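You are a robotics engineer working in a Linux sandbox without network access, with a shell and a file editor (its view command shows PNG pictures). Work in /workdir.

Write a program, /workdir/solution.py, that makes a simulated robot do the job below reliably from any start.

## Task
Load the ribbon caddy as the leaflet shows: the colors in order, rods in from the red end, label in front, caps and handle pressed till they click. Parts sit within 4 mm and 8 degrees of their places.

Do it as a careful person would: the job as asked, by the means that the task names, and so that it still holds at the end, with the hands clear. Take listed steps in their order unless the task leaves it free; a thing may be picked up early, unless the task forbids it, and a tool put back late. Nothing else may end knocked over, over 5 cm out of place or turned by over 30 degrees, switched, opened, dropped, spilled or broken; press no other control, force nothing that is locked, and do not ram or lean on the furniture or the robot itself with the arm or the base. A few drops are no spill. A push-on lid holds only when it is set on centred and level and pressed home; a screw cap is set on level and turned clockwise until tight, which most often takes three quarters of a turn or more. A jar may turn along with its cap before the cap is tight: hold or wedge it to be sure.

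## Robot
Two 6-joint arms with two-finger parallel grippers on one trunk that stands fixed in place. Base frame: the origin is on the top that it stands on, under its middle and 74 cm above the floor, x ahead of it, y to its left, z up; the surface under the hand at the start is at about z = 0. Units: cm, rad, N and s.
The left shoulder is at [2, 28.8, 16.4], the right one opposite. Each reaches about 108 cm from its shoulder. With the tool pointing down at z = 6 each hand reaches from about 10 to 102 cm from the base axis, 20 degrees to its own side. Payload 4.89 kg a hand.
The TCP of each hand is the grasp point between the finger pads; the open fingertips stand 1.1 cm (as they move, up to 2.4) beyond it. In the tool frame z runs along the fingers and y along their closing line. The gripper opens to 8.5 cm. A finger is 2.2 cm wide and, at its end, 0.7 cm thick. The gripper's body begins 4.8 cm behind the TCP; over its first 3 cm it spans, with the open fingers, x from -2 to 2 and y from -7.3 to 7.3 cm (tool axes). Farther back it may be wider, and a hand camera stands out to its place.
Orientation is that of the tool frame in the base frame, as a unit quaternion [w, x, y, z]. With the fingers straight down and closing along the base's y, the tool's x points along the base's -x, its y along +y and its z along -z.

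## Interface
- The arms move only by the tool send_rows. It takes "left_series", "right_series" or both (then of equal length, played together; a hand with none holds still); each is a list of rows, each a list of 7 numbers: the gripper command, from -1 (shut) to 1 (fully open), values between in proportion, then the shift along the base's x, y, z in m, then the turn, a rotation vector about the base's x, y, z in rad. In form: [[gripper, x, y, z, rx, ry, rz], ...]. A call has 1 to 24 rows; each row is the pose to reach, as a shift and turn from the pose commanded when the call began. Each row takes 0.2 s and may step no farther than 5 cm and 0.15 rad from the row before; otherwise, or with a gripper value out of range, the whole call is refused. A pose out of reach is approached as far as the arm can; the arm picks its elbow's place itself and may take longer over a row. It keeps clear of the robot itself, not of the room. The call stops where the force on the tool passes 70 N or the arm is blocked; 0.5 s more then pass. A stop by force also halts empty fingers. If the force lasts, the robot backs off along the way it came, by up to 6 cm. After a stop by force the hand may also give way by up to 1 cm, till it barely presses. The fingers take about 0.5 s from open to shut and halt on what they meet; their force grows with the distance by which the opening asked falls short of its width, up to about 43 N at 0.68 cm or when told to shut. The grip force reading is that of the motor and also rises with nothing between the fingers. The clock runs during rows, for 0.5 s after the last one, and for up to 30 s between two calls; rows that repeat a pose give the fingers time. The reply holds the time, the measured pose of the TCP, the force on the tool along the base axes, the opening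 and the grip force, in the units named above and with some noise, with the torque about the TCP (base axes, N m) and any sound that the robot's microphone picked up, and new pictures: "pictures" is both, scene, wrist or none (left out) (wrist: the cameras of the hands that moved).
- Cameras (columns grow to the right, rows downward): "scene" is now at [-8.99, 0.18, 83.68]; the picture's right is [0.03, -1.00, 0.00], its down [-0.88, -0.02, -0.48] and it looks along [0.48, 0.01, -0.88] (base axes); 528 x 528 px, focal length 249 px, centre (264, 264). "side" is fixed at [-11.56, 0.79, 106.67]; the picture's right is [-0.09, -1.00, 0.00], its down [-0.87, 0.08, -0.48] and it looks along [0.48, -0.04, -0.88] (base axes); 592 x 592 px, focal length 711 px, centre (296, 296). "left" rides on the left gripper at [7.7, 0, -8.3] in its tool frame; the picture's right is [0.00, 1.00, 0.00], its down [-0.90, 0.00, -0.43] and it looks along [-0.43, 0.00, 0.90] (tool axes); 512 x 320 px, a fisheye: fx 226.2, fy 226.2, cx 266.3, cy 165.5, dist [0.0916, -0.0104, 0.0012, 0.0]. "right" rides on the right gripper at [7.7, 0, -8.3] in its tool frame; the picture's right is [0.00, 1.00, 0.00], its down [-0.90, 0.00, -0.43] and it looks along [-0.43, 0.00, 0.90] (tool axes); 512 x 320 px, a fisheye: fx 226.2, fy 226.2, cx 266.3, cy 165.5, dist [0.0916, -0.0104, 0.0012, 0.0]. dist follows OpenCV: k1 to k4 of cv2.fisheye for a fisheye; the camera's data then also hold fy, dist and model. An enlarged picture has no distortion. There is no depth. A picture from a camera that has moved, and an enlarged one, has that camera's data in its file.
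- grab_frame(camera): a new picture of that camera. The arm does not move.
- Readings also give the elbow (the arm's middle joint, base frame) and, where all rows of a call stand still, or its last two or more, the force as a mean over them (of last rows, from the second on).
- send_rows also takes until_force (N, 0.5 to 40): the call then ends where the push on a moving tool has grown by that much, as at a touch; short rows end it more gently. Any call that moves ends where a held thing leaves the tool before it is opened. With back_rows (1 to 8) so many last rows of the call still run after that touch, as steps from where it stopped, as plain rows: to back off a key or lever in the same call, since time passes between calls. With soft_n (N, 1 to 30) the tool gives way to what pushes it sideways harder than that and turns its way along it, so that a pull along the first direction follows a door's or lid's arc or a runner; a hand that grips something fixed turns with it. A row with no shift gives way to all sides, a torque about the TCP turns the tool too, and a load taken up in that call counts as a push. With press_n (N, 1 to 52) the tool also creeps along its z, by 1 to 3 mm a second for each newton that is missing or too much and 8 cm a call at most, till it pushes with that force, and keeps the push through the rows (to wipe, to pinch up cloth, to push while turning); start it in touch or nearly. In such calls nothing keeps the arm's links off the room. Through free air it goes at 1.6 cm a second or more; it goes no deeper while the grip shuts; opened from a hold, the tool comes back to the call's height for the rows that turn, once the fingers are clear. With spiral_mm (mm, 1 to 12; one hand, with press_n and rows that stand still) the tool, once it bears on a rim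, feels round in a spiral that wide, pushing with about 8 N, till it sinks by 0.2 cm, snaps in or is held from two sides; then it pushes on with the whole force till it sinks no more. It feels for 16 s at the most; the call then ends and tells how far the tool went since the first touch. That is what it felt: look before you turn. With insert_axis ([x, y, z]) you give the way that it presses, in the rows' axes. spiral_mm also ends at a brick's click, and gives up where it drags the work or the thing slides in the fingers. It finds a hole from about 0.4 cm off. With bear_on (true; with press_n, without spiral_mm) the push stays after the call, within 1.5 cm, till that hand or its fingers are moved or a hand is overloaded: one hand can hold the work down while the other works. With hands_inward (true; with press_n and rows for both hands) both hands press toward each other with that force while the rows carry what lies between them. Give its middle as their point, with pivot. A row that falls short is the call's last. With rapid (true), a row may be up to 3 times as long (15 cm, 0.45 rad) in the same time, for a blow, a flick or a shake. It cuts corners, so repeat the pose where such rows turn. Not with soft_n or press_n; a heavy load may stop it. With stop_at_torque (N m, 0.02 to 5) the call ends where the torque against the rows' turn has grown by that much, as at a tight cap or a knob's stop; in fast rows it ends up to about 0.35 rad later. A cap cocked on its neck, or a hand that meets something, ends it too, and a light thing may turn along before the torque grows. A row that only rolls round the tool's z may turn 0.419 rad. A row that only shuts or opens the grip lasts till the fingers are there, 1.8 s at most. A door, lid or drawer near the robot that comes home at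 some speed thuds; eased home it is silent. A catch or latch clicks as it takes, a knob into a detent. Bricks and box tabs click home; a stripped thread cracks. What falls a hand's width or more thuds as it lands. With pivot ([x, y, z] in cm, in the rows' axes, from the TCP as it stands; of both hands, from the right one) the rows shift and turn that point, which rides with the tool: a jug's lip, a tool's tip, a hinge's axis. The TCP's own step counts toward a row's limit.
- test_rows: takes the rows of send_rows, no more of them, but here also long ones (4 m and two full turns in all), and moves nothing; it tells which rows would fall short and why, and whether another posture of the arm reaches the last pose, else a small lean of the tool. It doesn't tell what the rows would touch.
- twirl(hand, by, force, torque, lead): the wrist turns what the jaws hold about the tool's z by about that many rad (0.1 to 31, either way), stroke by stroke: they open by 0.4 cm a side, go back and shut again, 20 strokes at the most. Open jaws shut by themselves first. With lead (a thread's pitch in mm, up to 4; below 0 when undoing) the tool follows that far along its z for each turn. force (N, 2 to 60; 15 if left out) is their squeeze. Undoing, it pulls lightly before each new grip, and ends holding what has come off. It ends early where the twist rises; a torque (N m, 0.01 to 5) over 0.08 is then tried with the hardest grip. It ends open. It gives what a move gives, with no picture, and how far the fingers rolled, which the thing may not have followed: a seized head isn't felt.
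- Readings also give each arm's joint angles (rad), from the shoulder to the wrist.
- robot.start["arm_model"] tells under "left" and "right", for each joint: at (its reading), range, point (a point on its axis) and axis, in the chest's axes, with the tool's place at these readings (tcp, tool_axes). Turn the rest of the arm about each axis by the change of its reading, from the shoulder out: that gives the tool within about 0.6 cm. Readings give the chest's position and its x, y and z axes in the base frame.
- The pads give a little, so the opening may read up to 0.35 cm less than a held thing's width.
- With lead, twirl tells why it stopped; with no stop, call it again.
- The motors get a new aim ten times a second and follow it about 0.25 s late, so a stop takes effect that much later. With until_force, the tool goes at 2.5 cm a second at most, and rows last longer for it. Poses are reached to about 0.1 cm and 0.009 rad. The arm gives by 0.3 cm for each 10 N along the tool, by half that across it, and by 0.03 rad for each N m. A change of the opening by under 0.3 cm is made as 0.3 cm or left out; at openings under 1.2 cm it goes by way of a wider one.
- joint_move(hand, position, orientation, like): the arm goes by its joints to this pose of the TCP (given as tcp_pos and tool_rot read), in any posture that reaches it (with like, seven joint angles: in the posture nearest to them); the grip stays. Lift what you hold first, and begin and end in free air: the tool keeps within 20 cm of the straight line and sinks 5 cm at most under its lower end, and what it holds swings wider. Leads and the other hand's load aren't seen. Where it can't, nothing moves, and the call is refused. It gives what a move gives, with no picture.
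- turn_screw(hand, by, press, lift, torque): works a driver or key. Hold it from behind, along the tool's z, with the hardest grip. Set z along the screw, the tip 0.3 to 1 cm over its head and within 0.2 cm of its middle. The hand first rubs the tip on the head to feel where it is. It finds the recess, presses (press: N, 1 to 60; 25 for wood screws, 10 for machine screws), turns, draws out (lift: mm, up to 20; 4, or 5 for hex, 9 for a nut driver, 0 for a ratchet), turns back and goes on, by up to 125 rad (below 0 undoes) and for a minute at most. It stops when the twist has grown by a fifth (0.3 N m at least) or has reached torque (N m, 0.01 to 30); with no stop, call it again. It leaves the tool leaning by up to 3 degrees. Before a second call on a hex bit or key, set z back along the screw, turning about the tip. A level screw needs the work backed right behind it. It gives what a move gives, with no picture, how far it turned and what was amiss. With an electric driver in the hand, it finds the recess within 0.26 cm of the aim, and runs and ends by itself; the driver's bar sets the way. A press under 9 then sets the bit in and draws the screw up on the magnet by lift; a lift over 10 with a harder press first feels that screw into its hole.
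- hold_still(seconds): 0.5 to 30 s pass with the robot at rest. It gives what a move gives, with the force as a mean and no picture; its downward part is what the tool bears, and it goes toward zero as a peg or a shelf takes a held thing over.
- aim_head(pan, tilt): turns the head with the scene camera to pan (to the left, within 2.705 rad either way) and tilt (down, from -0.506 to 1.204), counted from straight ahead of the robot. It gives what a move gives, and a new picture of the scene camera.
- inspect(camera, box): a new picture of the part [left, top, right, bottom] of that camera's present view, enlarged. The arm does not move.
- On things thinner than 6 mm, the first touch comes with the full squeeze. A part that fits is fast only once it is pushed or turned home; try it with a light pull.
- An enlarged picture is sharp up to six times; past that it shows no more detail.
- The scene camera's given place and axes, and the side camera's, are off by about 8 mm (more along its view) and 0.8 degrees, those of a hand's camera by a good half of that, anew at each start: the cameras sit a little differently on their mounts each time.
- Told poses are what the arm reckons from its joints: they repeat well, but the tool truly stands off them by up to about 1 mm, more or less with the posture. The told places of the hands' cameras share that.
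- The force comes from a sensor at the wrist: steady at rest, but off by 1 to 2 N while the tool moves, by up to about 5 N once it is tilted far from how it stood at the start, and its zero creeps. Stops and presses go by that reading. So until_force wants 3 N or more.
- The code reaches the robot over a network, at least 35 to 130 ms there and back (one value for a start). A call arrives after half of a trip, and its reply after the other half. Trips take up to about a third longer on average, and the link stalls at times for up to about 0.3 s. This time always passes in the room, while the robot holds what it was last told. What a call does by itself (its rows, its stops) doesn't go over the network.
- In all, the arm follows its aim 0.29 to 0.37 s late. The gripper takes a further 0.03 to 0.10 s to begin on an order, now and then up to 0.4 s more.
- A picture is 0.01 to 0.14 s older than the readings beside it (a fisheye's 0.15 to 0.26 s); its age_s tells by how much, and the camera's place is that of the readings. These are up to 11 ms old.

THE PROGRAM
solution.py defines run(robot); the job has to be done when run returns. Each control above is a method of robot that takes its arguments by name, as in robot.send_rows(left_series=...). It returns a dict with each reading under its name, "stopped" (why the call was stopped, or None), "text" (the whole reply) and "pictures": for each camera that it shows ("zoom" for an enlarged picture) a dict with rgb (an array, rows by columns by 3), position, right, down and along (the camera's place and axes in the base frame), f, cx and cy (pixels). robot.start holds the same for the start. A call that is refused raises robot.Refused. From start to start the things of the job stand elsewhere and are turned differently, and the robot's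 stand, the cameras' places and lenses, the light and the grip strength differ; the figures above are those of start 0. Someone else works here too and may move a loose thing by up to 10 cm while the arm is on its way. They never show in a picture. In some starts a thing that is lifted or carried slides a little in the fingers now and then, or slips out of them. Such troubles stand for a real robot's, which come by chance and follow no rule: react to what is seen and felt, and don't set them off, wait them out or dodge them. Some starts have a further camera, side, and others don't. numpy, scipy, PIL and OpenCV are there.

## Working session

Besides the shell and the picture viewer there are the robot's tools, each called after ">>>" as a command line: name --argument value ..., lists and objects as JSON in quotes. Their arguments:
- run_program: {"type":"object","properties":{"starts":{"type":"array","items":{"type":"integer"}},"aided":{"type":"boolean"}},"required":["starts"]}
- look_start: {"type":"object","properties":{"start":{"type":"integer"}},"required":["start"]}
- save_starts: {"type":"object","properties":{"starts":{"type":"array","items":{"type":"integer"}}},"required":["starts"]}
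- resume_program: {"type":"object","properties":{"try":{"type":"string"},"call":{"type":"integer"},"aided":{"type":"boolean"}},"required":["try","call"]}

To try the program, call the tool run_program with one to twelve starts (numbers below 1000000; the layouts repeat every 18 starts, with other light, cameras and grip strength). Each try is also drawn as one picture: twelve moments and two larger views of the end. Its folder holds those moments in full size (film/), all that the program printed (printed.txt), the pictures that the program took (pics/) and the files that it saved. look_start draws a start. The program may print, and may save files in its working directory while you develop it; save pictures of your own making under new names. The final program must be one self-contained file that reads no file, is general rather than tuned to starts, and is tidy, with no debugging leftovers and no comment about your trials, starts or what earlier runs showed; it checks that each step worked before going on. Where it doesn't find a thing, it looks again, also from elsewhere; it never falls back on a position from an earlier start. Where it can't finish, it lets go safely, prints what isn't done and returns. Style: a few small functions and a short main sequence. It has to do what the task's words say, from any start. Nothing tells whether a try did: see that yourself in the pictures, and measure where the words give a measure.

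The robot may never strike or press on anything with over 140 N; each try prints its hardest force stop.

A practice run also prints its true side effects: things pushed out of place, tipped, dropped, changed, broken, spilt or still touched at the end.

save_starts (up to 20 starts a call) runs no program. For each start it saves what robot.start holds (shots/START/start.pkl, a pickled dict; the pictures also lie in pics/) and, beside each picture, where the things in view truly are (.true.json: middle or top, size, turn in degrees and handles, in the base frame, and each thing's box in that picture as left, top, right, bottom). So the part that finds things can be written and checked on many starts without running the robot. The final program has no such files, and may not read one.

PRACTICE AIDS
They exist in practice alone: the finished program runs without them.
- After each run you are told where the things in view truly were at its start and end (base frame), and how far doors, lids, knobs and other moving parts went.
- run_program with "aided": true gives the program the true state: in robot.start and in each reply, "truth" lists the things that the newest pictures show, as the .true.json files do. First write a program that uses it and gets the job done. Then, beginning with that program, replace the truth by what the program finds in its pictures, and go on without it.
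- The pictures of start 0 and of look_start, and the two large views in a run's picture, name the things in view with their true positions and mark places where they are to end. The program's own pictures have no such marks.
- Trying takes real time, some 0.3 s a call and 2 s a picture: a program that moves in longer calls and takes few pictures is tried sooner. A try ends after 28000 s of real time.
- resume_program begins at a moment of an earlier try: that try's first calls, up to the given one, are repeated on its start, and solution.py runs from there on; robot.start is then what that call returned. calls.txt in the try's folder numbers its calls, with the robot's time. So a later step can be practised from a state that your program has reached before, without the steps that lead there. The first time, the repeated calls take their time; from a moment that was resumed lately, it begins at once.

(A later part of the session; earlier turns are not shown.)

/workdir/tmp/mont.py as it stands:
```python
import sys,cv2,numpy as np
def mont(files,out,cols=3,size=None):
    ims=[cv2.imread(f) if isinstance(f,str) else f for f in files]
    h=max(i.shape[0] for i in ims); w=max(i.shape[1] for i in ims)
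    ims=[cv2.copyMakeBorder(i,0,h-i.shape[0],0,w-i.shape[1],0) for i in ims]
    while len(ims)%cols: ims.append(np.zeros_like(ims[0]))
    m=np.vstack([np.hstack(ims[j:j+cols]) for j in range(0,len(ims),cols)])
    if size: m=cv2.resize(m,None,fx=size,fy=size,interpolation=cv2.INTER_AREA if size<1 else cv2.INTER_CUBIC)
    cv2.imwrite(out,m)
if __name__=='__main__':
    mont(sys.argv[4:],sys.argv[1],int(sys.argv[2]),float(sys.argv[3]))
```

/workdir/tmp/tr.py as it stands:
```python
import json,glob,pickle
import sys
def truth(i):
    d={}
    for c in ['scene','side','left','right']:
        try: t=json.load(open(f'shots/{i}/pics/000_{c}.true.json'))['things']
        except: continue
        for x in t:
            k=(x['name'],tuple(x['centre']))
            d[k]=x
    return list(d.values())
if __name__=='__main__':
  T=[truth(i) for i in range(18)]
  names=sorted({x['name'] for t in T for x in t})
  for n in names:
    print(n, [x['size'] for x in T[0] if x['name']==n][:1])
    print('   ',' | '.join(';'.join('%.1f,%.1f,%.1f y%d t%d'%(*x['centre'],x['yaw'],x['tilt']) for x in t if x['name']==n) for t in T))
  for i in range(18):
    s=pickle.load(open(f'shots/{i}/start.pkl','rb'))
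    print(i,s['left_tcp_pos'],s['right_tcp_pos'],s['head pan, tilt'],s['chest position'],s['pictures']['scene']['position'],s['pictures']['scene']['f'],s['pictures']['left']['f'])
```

View /workdir/tmp/a.png

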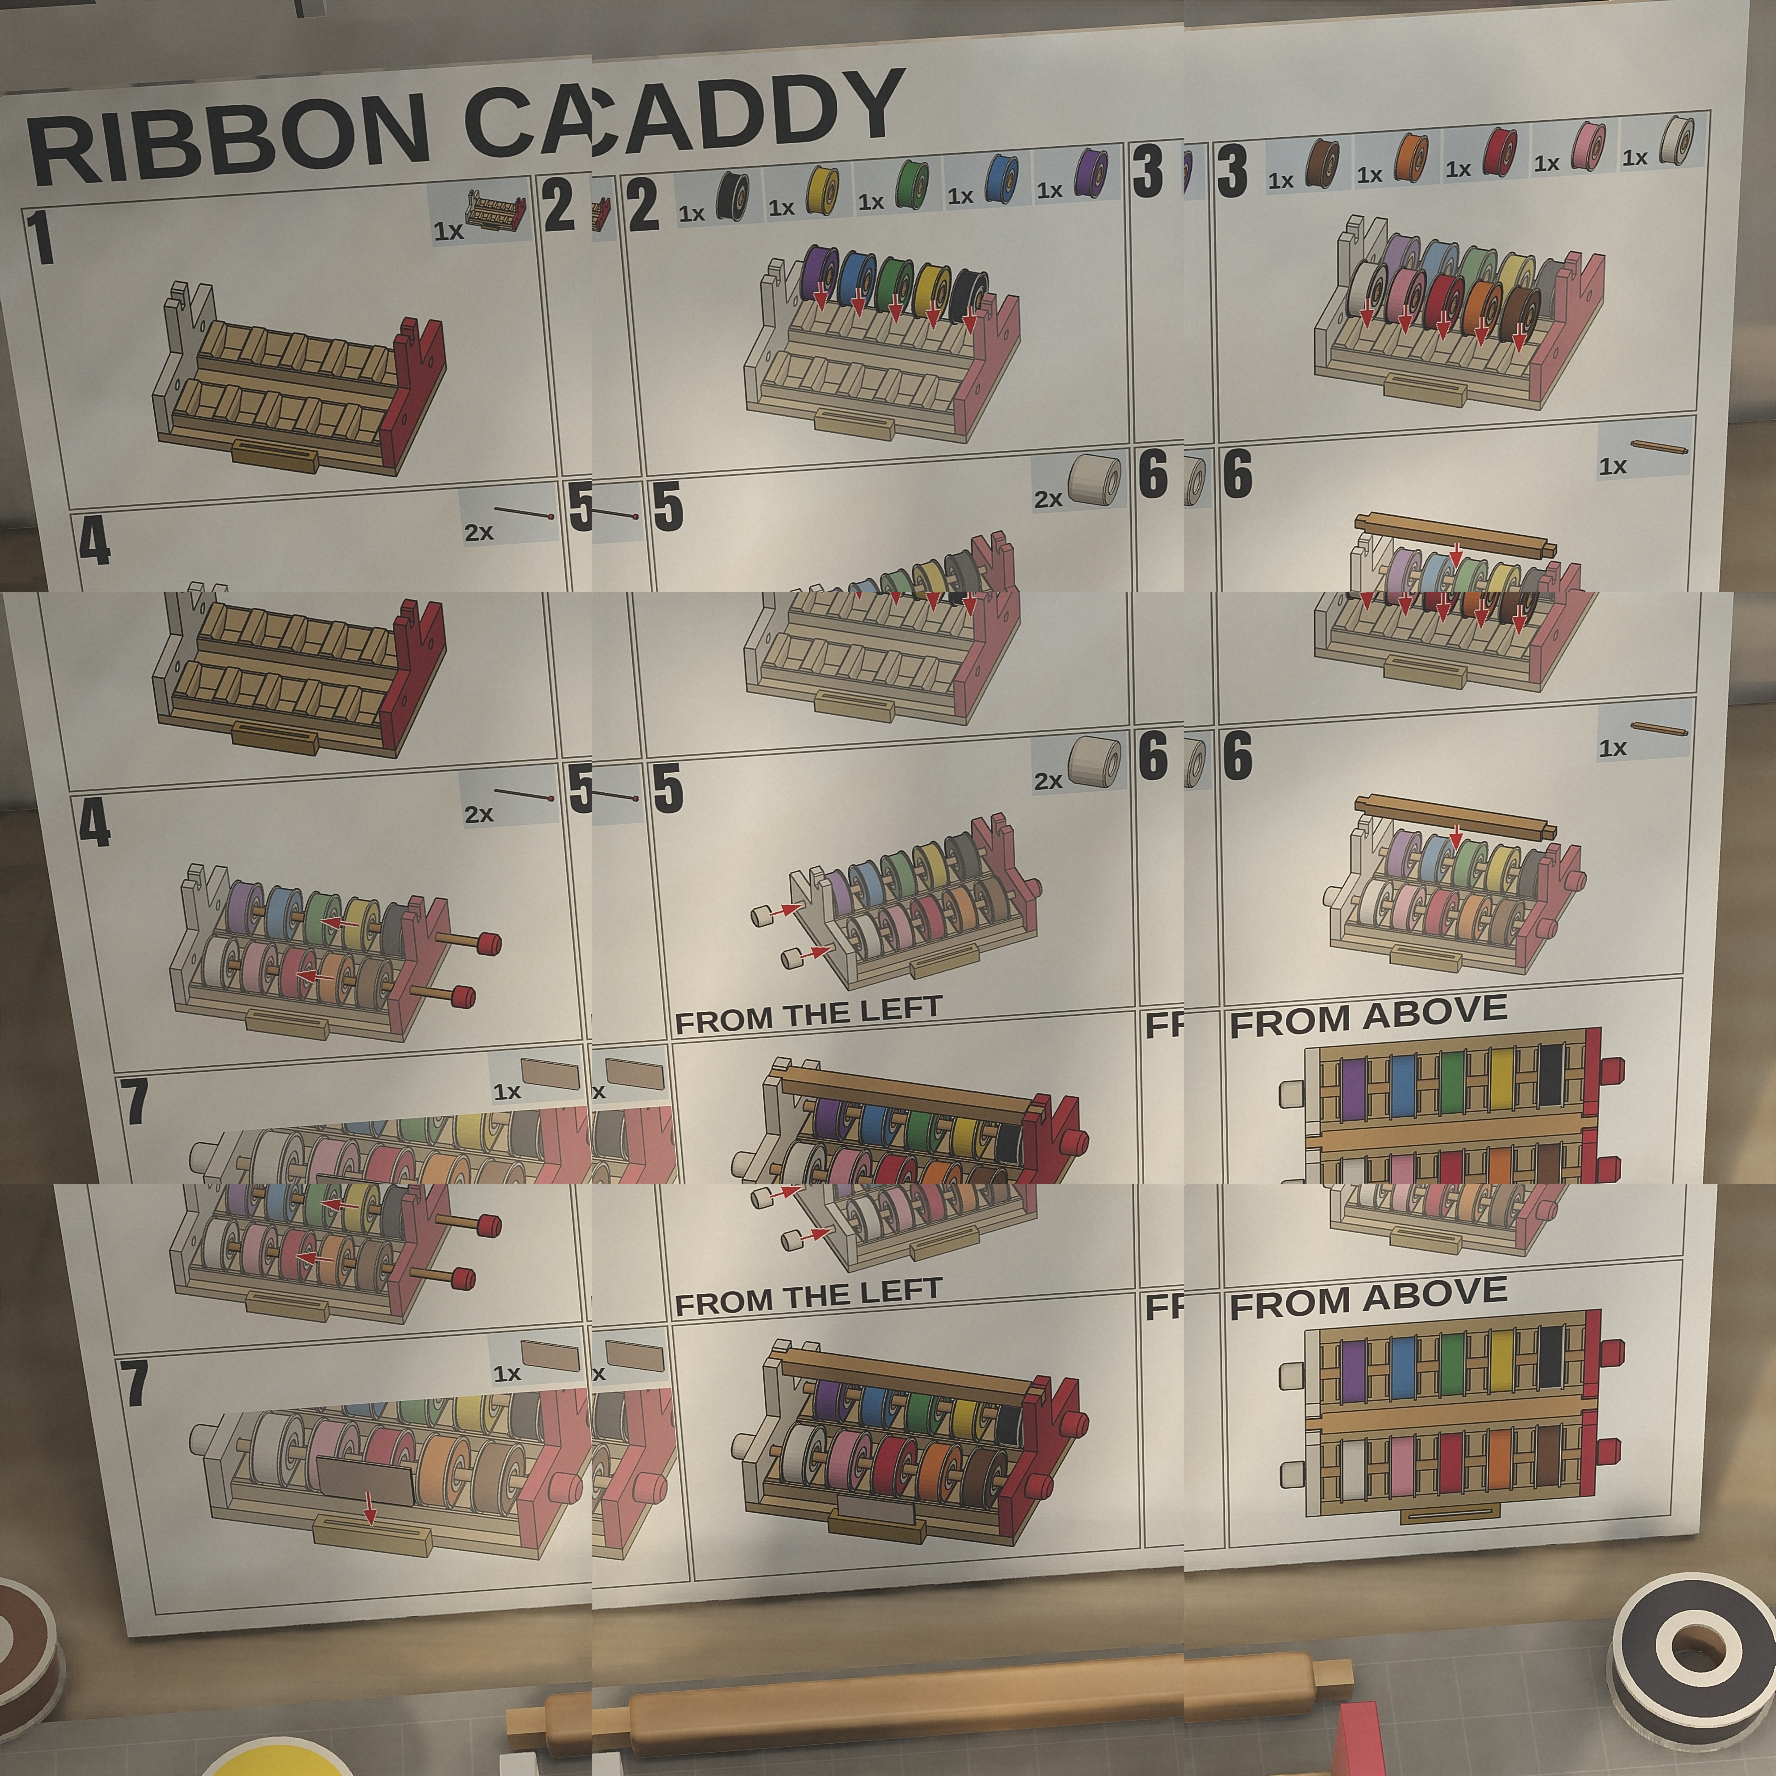

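View /workdir/tmp/b.png

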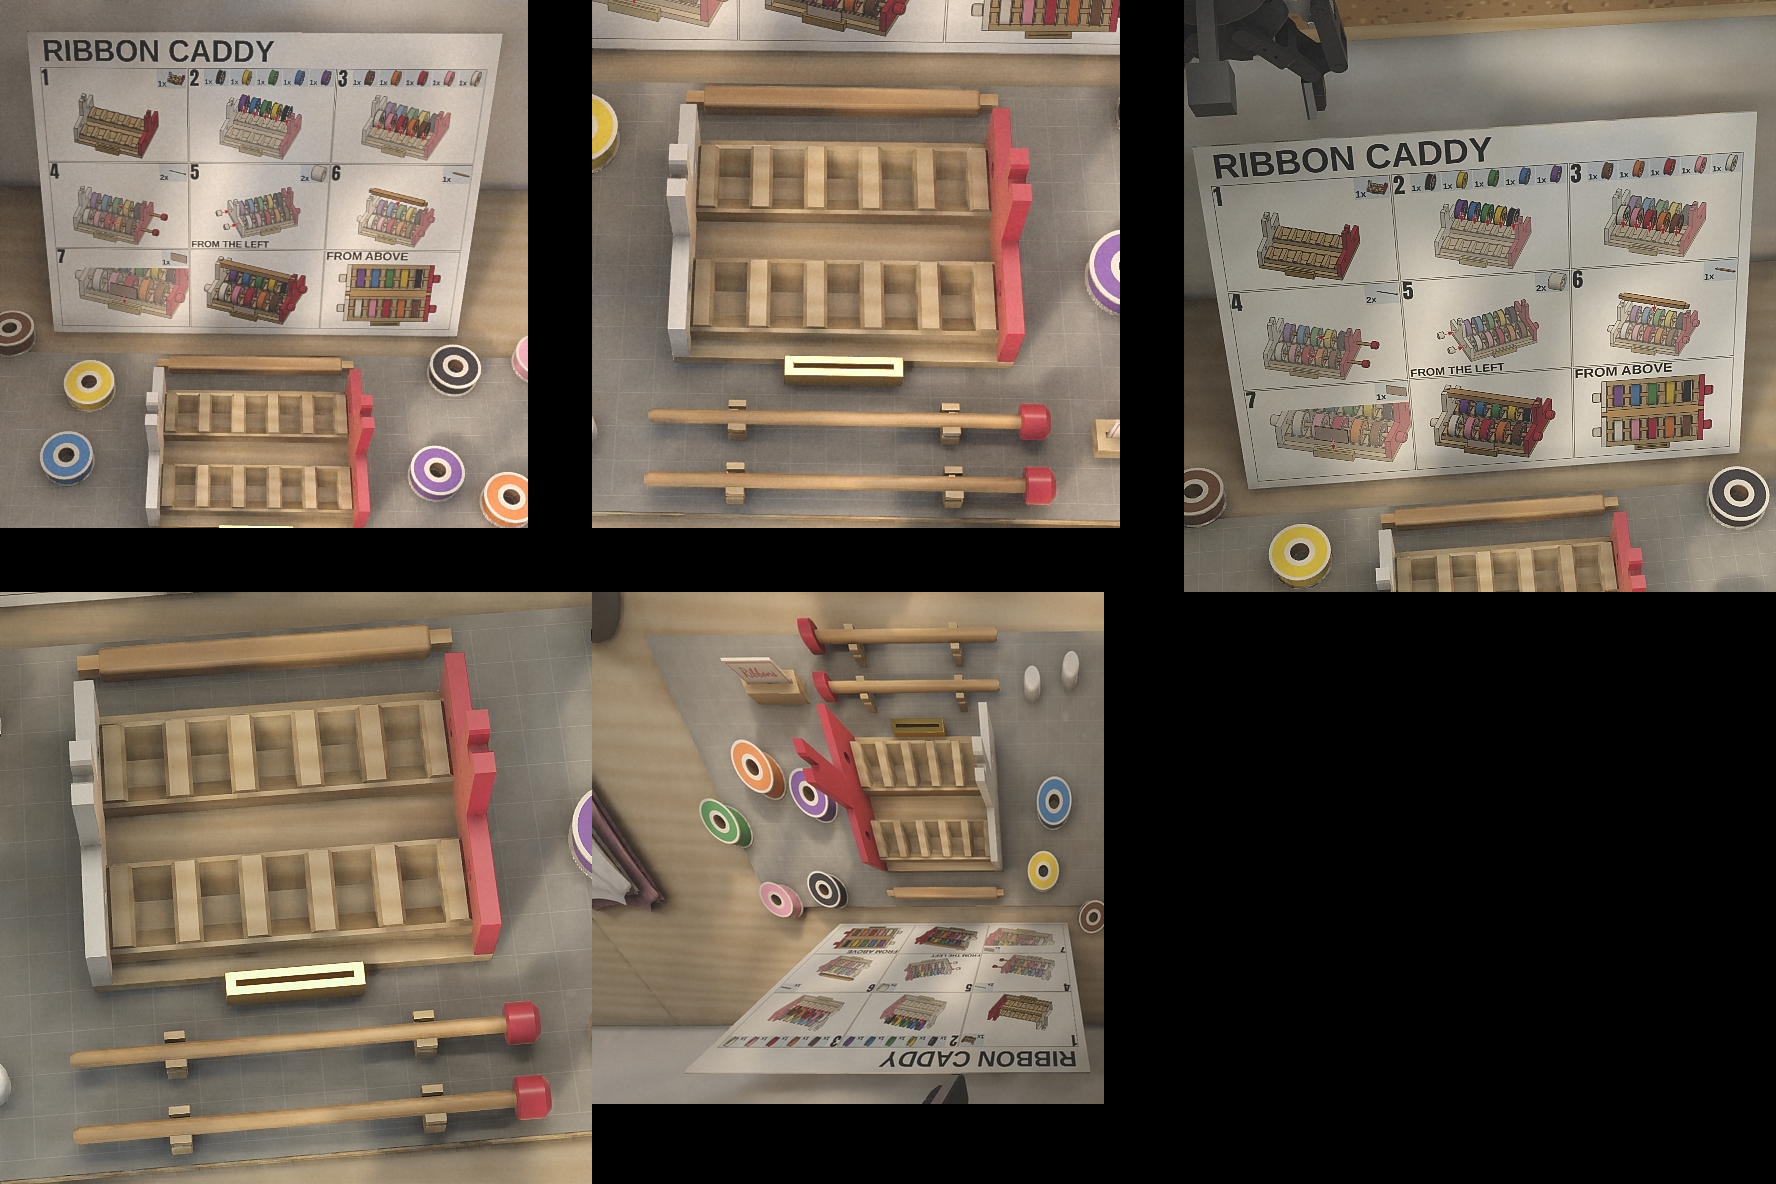

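```bash
cd /workdir; cat > solution.py <<'E'
import numpy as np, cv2
def run(robot):
    t = robot.start["truth"]
    t = t["things"] if isinstance(t, dict) else t
    rod = max((x for x in t if "headed" in x["name"]), key=lambda x: x["centre"][0])["centre"]
    p = robot.start["pictures"]["scene"]
    d = np.array([rod[0] + 29, rod[1] - 12, 3.5]) - p["position"]
    u = p["cx"] + p["f"] * d @ p["right"] / (d @ p["along"]); v = p["cy"] + p["f"] * d @ p["down"] / (d @ p["along"])
    robot.inspect(camera="scene", box=[int(u - 30), int(v - 30), int(u + 30), int(v + 30)])
E
```

```text
(no output)
```

```bash
cd /workdir; python3 - <<'E'
import sys; sys.path.insert(0,'tmp')
from tr import truth
from mont import mont
import pickle,numpy as np,cv2
ims=[]
for i in range(18):
    s=pickle.load(open(f'shots/{i}/start.pkl','rb'))
    rod=max((x for x in truth(i) if 'headed' in x['name']),key=lambda x:x['centre'][0])['centre']
    p=s['pictures']['scene']
    d=np.array([rod[0]+29,rod[1]-12,3.5])-p['position']
    u=p['cx']+p['f']*(d@p['right'])/(d@p['along']); v=p['cy']+p['f']*(d@p['down'])/(d@p['along'])
    u=int(u);v=int(v)
    ims.append(cv2.resize(p['rgb'][v-25:v+25,u-25:u+25,::-1],(250,250),interpolation=cv2.INTER_CUBIC))
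mont(ims,'tmp/a.png',6)
E
```

```text
(no output)
```

View /workdir/tmp/a.png

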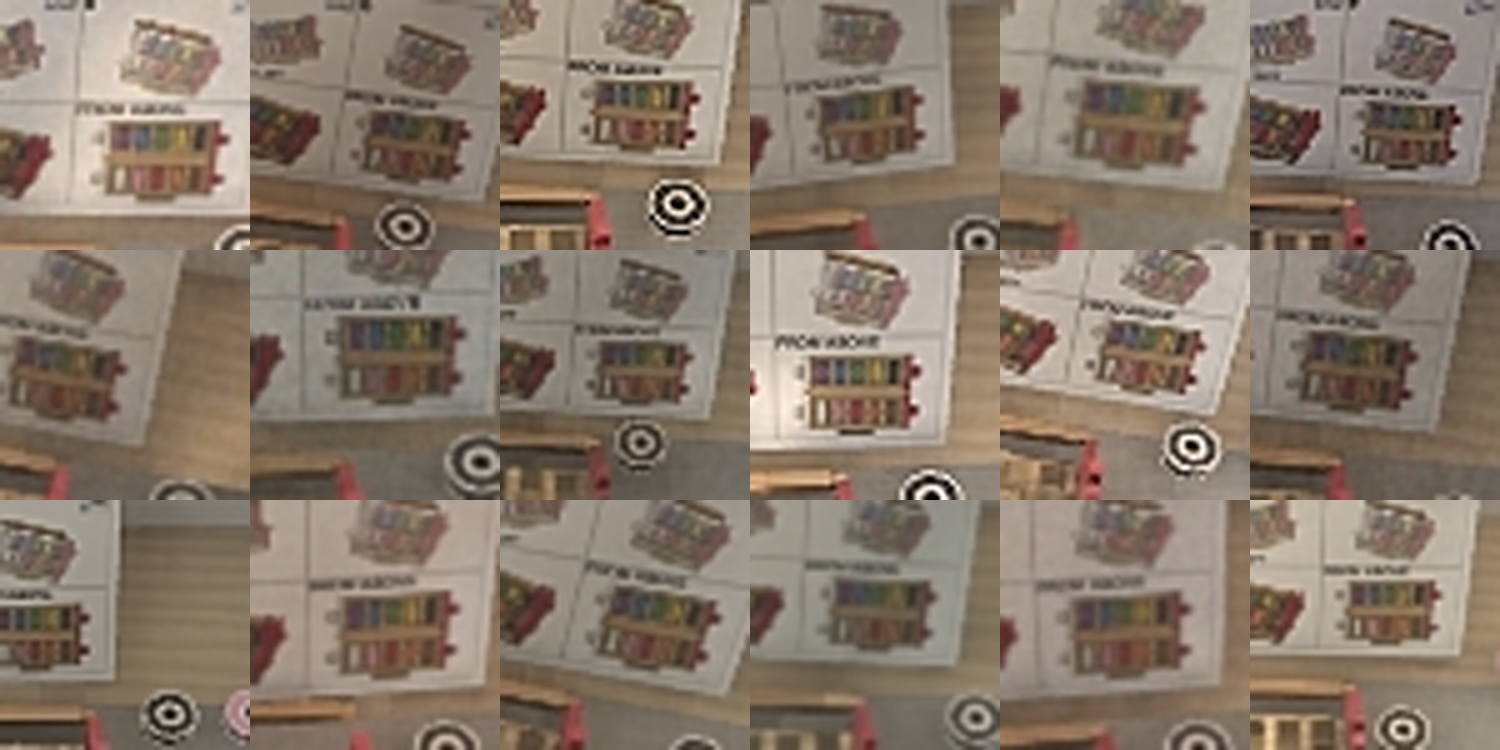

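```bash
cd /workdir; mkdir -p dev; cat > dev/base0.py <<'E'
import numpy as np, cv2, pickle, math
from scipy.spatial.transform import Rotation as Rot
def unit(v):
    v=np.asarray(v,float); return v/np.linalg.norm(v)
def turn(axis,deg): return Rot.from_rotvec(unit(axis)*np.radians(deg)).as_matrix()
DOWN=np.diag([-1.,1,-1])
X,Y,Z=np.eye(3)
class Rig:
    def __init__(s,robot):
        s.robot=robot; s.r=robot.start; s.grip={'left':1.,'right':1.}; s.log=[]
    def pose(s,h):
        w,x,y,z=s.r[h+'_tool_rot']
        return np.array(s.r[h+'_tcp_pos'],float),Rot.from_quat([x,y,z,w]).as_matrix()
    def call(s,name,**k):
        r=getattr(s.robot,name)(**k)
        if 'left_tcp_pos' in r: s.r={**s.r,**r}
        return r
    def move(s,h,p=None,R=None,grip=None,step=3.5,**k):
        for it in range(6):
            p0,R0=s.pose(h)
            if p is None: p=p0
            if R is None: R=R0
            if grip is not None: s.grip[h]=grip
            d=np.asarray(p)-p0; w=Rot.from_matrix(R@R0.T).as_rotvec()
            n=max(1,math.ceil(max(np.linalg.norm(d)/step,np.linalg.norm(w)/0.14)))
            rows=[[s.grip[h],*(d*i/n/100),*(w*i/n)] for i in range(1,min(n,23)+1)]
            rows.append(rows[-1])
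            r=s.call('send_rows',**{h+'_series':rows},**k)
            if r['stopped']: print('stopped',r['stopped']); break
            if n<=23: break
        p1,R1=s.pose(h)
        print(h,'to',np.round(p,2),'err',np.round(p1-p,2),np.round(Rot.from_matrix(R1@R.T).as_rotvec(),4),'q',s.r[h+'_joint angles'])
        return r
    def shot(s,cam,tag,box=None):
        r=s.call('inspect',camera=cam,box=box) if box else s.call('grab_frame',camera=cam)
        pic=list(r['pictures'].values())[0]
        s.log.append((tag,cam,pic,{k:v for k,v in s.r.items() if k not in('pictures','text','arm_model')}))
        return pic
    def save(s): pickle.dump(s.log,open('log.pkl','wb'))
def cam_pose(target,along,up_hint,dist):
    "tool pose whose camera looks along `along` at target; picture's up toward up_hint"
    a=unit(along); dn=-unit(np.asarray(up_hint)-a*(a@up_hint)); rt=np.cross(dn,a)
    C=np.array([[0,1,0],[-0.9036,0,-0.4285],[-0.4285,0,0.9036]]).T
    R=np.column_stack([rt,dn,a])@C.T
    return np.asarray(target)-a*dist-R@[7.7,0,-8.3],R
E
cat dev/base0.py > solution.py; cat >> solution.py <<'E'
def run(robot):
    g=Rig(robot)
    c=np.array([28,-2.7,3.])
    r=g.move('left',[35,25,25],DOWN); print(r['text'])
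    g.move('right',[35,-30,25],DOWN)
    g.shot('scene','arms'); g.shot('side','arms')
    B=[186,85,346,245]
    for h,sg in (('right',-1),('left',1)):
        for tag,tg,al,up,d in [
            ('top',c,[0,0,-1],[-1,0,0],30),
            ('topy',c,[0,0,-1],[0,-sg,0],30),
            ('obl',c+[0,sg*3,0],[0,-sg*.7,-.7],[0,0,1],30),
            ('end',c+[0,sg*9,1],[0,-sg*.9,-.45],[0,0,1],24),
            ]:
            p,R=cam_pose(tg,al,np.array(up,float),d)
            if tag in('topy','obl','end'):
                p,R=cam_pose(tg,al,-np.array(up,float),d) if tag=='topy' else (p,R)
            t=robot.test_rows(**{h+'_series':[[1,*((p-g.pose(h)[0])/100),*Rot.from_matrix(R@g.pose(h)[1].T).as_rotvec()]]})
            print(tag,np.round(p,1),np.round(R[:,2],2),np.round(R[:,0],2),t['text'])
    for h,sg in (('right',-1),('left',1)):
        for tag,tg,al,up,d in [
            ('top',c,[0,0,-1],[-1,0,0],30),
            ('top2',c+[0,sg*6,0],[0,0,-1],[-1,0,0],22),
            ('top3',c+[-8,0,0],[0,0,-1],[-1,0,0],22),
            ('top4',c+[-10,sg*16,0],[0,0,-1],[-1,0,0],20),
            ]:
            p,R=cam_pose(tg,al,np.array(up,float),d)
            g.move(h,p,R); g.shot(h,tag); g.shot(h,tag+'z',B)
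        g.move(h,[35,sg*30,25],DOWN)
    g.save()
E
```

```text
(no output)
```

>>> run_program --starts '[0]' --aided true

```text
start 0: the program ran to its end; ended at 26 s after 38 calls; force stops 0; side effects: none; picture: runs/003_start0/film.png
truly, at the start (base frame, cm): purple satin reel middle [28.0, -19.7, 1.7], turned -90.0 degrees; blue satin reel middle [29.0, 15.3, 1.7], turned 73.0 degrees; green satin reel middle [30.9, -34.4, 1.7], turned 121.0 degrees; yellow satin reel middle [37.0, 13.8, 1.7], turned -90.0 degrees; black satin reel middle [39.3, -22.6, 1.7], turned 45.0 degrees; white satin reel middle [14.7, 28.5, 1.7], turned 116.0 degrees; pink satin reel middle [40.7, -31.3, 1.7], turned -138.0 degrees; red satin reel middle [36.6, 30.7, 1.4], turned -134.0 degrees; orange satin reel middle [25.4, -26.2, 1.7], turned -87.0 degrees; brown satin reel middle [43.3, 22.6, 1.4], turned -171.0 degrees; red headed rod middle [18.6, -2.9, 2.4], turned -180.0 degrees; red headed rod middle [15.0, -2.9, 2.4], turned -180.0 degrees; caddy label middle [18.0, -20.2, 2.8], turned -90.0 degrees; white rod cap middle [18.0, 12.3, 1.6], turned -90.0 degrees; white rod cap middle [17.0, 17.0, 1.6], turned 149.0 degrees; caddy handle middle [39.7, -2.7, 1.5], turned -90.0 degrees
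truly, at the end (base frame, cm): purple satin reel middle [28.0, -19.7, 1.7], turned -90.0 degrees; blue satin reel middle [29.0, 15.3, 1.7], turned 73.0 degrees; green satin reel middle [30.9, -34.4, 1.7], turned 121.0 degrees; yellow satin reel middle [37.0, 13.8, 1.7], turned -90.0 degrees; black satin reel middle [39.3, -22.6, 1.7], turned 45.0 degrees; white satin reel middle [14.7, 28.5, 1.7], turned 116.0 degrees; pink satin reel middle [40.7, -31.3, 1.7], turned -138.0 degrees; red satin reel middle [36.6, 30.7, 1.4], turned -134.0 degrees; orange satin reel middle [25.4, -26.2, 1.7], turned -87.0 degrees; brown satin reel middle [43.3, 22.6, 1.4], turned -171.0 degrees; red headed rod middle [18.6, -2.9, 2.4], turned -180.0 degrees; red headed rod middle [15.0, -2.9, 2.4], turned -180.0 degrees; caddy label middle [18.0, -20.2, 2.8], turned -90.0 degrees; white rod cap middle [18.0, 12.3, 1.6], turned -90.0 degrees; white rod cap middle [17.0, 17.0, 1.6], turned 149.0 degrees; caddy handle middle [39.7, -2.7, 1.5], turned -90.0 degrees
 1.56, 1.573, -0.183]
right_elbow: [6.09, -41.31, 58.92]
left joints allow a turn about the tool's z of: [3.142, -2.793]
chest position: [-0.0, -0.0, 16.39]
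chest axes: [[1.0, 0.0001, 0.0], [-0.0001, 1.0, 0.0], [0.0, 0.0, 1.0]]
head pan, tilt: [0.026, 1.07]
right to [ 35 -30  25] err [ 0.02  0.   -0.02] [-0.002 -0.002  0.002] q [-0.047, -0.504, 0.0, 2.189, 1.686, 1.573, -0.049]
top [31.4 -2.7 22.2] [-0.43  0.   -0.9 ] [-0.9   0.    0.43] every row is in reach
topy [28.   0.7 22.2] [ 0.   -0.43 -0.9 ] [ 0.   -0.9   0.43] every row is in reach
obl [ 28.  -21.7  14.2] [ 0.    0.94 -0.34] [0.   0.34 0.94] right hand would fall short: row 1 (row 1: the arm would meet the robot's body; short by 1.9 cm and 0.227 rad; no clear posture reaches the last pose from here; it does with the tool turned by [0.0, 0.087, 0.244] rad about the base axes)
end [ 28.  -25.    6.9] [ 0.    1.   -0.02] [0.   0.02 1.  ] every row is in reach
top [31.4 -2.7 22.2] [-0.43  0.   -0.9 ] [-0.9   0.    0.43] every row is in reach
topy [28.  -6.1 22.2] [ 0.    0.43 -0.9 ] [0.   0.9  0.43] every row is in reach
obl [28.  16.3 14.2] [ 0.   -0.94 -0.34] [ 0.   -0.34  0.94] every row is in reach
end [28.  19.6  6.9] [ 0.   -1.   -0.02] [ 0.   -0.02  1.  ] every row is in reach
right to [31.4 -2.7 22.2] err [-0.04  0.05 -0.03] [-0.0009  0.0006 -0.0039] q [0.578, 0.106, 0.0, 1.747, 1.475, 1.333, 0.538]
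right to [31.4 -8.7 14.2] err [ 0.01 -0.08  0.07] [0.0009 0.0006 0.0039] q [0.469, 0.077, 0.0, 1.991, 1.67, 1.375, 0.428]
right to [23.4 -2.7 14.2] err [-0.02 -0.02 -0.07] [ 0.0011 -0.0013 -0.0043] q [0.674, 0.063, 0.0, 2.025, 1.735, 1.3, 0.628]
right to [ 21.4 -18.7  12.2] err [-0.02  0.07  0.03] [ 0.     -0.0013  0.    ] q [0.342, -0.267, 0.0, 2.349, 1.663, 1.428, 0.311]
right to [ 35 -30  25] err [ 0.07 -0.02  0.02] [-0.002  0.004 -0.002] q [-0.047, -0.501, 0.0, 2.185, 1.681, 1.573, -0.045]
left to [31.4 -2.7 22.2] err [-0.03  0.06 -0.  ] [ 0.0006  0.003  -0.0063] q [0.66, 0.202, 0.0, 1.639, 1.478, 1.306, 0.604]
left to [31.4  3.3 14.2] err [-0.05  0.03 -0.01] [-0.0035 -0.0013  0.0028] q [0.565, 0.166, 0.0, 1.899, 1.688, 1.335, 0.524]
left to [23.4 -2.7 14.2] err [ 0.02 -0.03  0.07] [ 0.0004 -0.0033  0.002 ] q [0.757, 0.168, 0.0, 1.908, 1.745, 1.272, 0.71]
left to [21.4 13.3 12.2] err [-0.01 -0.04 -0.01] [-0.0015 -0.0013  0.0024] q [0.485, -0.154, 0.0, 2.276, 1.726, 1.368, 0.447]
left to [35 30 25] err [ 0.    0.04 -0.02] [0.006 0.    0.002] q [-0.045, -0.503, 0.0, 2.189, 1.684, 1.578, -0.044]
```

```bash
cd /workdir; ls runs/003_start0 runs/003_start0/pics; head -30 runs/003_start0/printed.txt; P=runs/003_start0/pics; python3 tmp/mont.py tmp/a.png 4 0.9 $(ls $P/*.png | tail -18)
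```

```text
runs/003_start0:
calls.txt
film
film.png
log.pkl
pics
printed.txt
solution.py

runs/003_start0/pics:
000_left.json
000_left.png
000_right.json
000_right.png
000_scene.json
000_scene.png
000_side.json
000_side.png
003_scene.json
003_scene.png
004_side.json
004_side.png
014_right.json
014_right.png
015_zoom.json
015_zoom.png
017_right.json
017_right.png
018_zoom.json
018_zoom.png
021_right.json
021_right.png
022_zoom.json
022_zoom.png
024_right.json
024_right.png
025_zoom.json
025_zoom.png
029_left.json
029_left.png
030_zoom.json
030_zoom.png
032_left.json
032_left.png
033_zoom.json
033_zoom.png
035_left.json
035_left.png
036_zoom.json
036_zoom.png
039_left.json
039_left.png
040_zoom.json
040_zoom.png
left to [35 25 25] err [ 0.03 -0.05 -0.03] [-0.002  0.     0.002] q [0.12, -0.435, 0.0, 2.154, 1.719, 1.569, 0.122]
time_s: 2.5
left_tcp_pos: [35.03, 24.95, 24.97]
left_tool_rot: [0.0, -0.001, 1.0, -0.001]
left_wrist_force: [-0.6, 0.1, 0.9]
left_moment: [0.0, -0.08, 0.0]
left_opening: 8.52
left_finger_force: 0.0
left_joint angles: [0.12, -0.435, 0.0, 2.154, 1.719, 1.569, 0.122]
left_elbow: [-11.9, 43.51, 55.0]
right_tcp_pos: [56.76, -37.72, 35.12]
right_tool_rot: [0.0, -0.001, 1.0, -0.001]
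right_wrist_force: [-0.3, 0.0, -0.4]
right_moment: [0.01, -0.04, -0.01]
right_opening: 8.52
right_finger_force: 0.1
right_joint angles: [-0.182, -0.002, 0.0, 1.562, 1.56, 1.573, -0.183]
right_elbow: [6.09, -41.31, 58.92]
left joints allow a turn about the tool's z of: [3.142, -2.793]
chest position: [-0.0, -0.0, 16.39]
chest axes: [[1.0, 0.0001, 0.0], [-0.0001, 1.0, 0.0], [0.0, 0.0, 1.0]]
head pan, tilt: [0.026, 1.07]
right to [ 35 -30  25] err [ 0.02  0.   -0.02] [-0.002 -0.002  0.002] q [-0.047, -0.504, 0.0, 2.189, 1.686, 1.573, -0.049]
top [31.4 -2.7 22.2] [-0.43  0.   -0.9 ] [-0.9   0.    0.43] every row is in reach
topy [28.   0.7 22.2] [ 0.   -0.43 -0.9 ] [ 0.   -0.9   0.43] every row is in reach
obl [ 28.  -21.7  14.2] [ 0.    0.94 -0.34] [0.   0.34 0.94] right hand would fall short: row 1 (row 1: the arm would meet the robot's body; short by 1.9 cm and 0.227 rad; no clear posture reaches the last pose from here; it does with the tool turned by [0.0, 0.087, 0.244] rad about the base axes)
end [ 28.  -25.    6.9] [ 0.    1.   -0.02] [0.   0.02 1.  ] every row is in reach
top [31.4 -2.7 22.2] [-0.43  0.   -0.9 ] [-0.9   0.    0.43] every row is in reach
topy [28.  -6.1 22.2] [ 0.    0.43 -0.9 ] [0.   0.9  0.43] every row is in reach
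obl [28.  16.3 14.2] [ 0.   -0.94 -0.34] [ 0.   -0.34  0.94] every row is in reach
```

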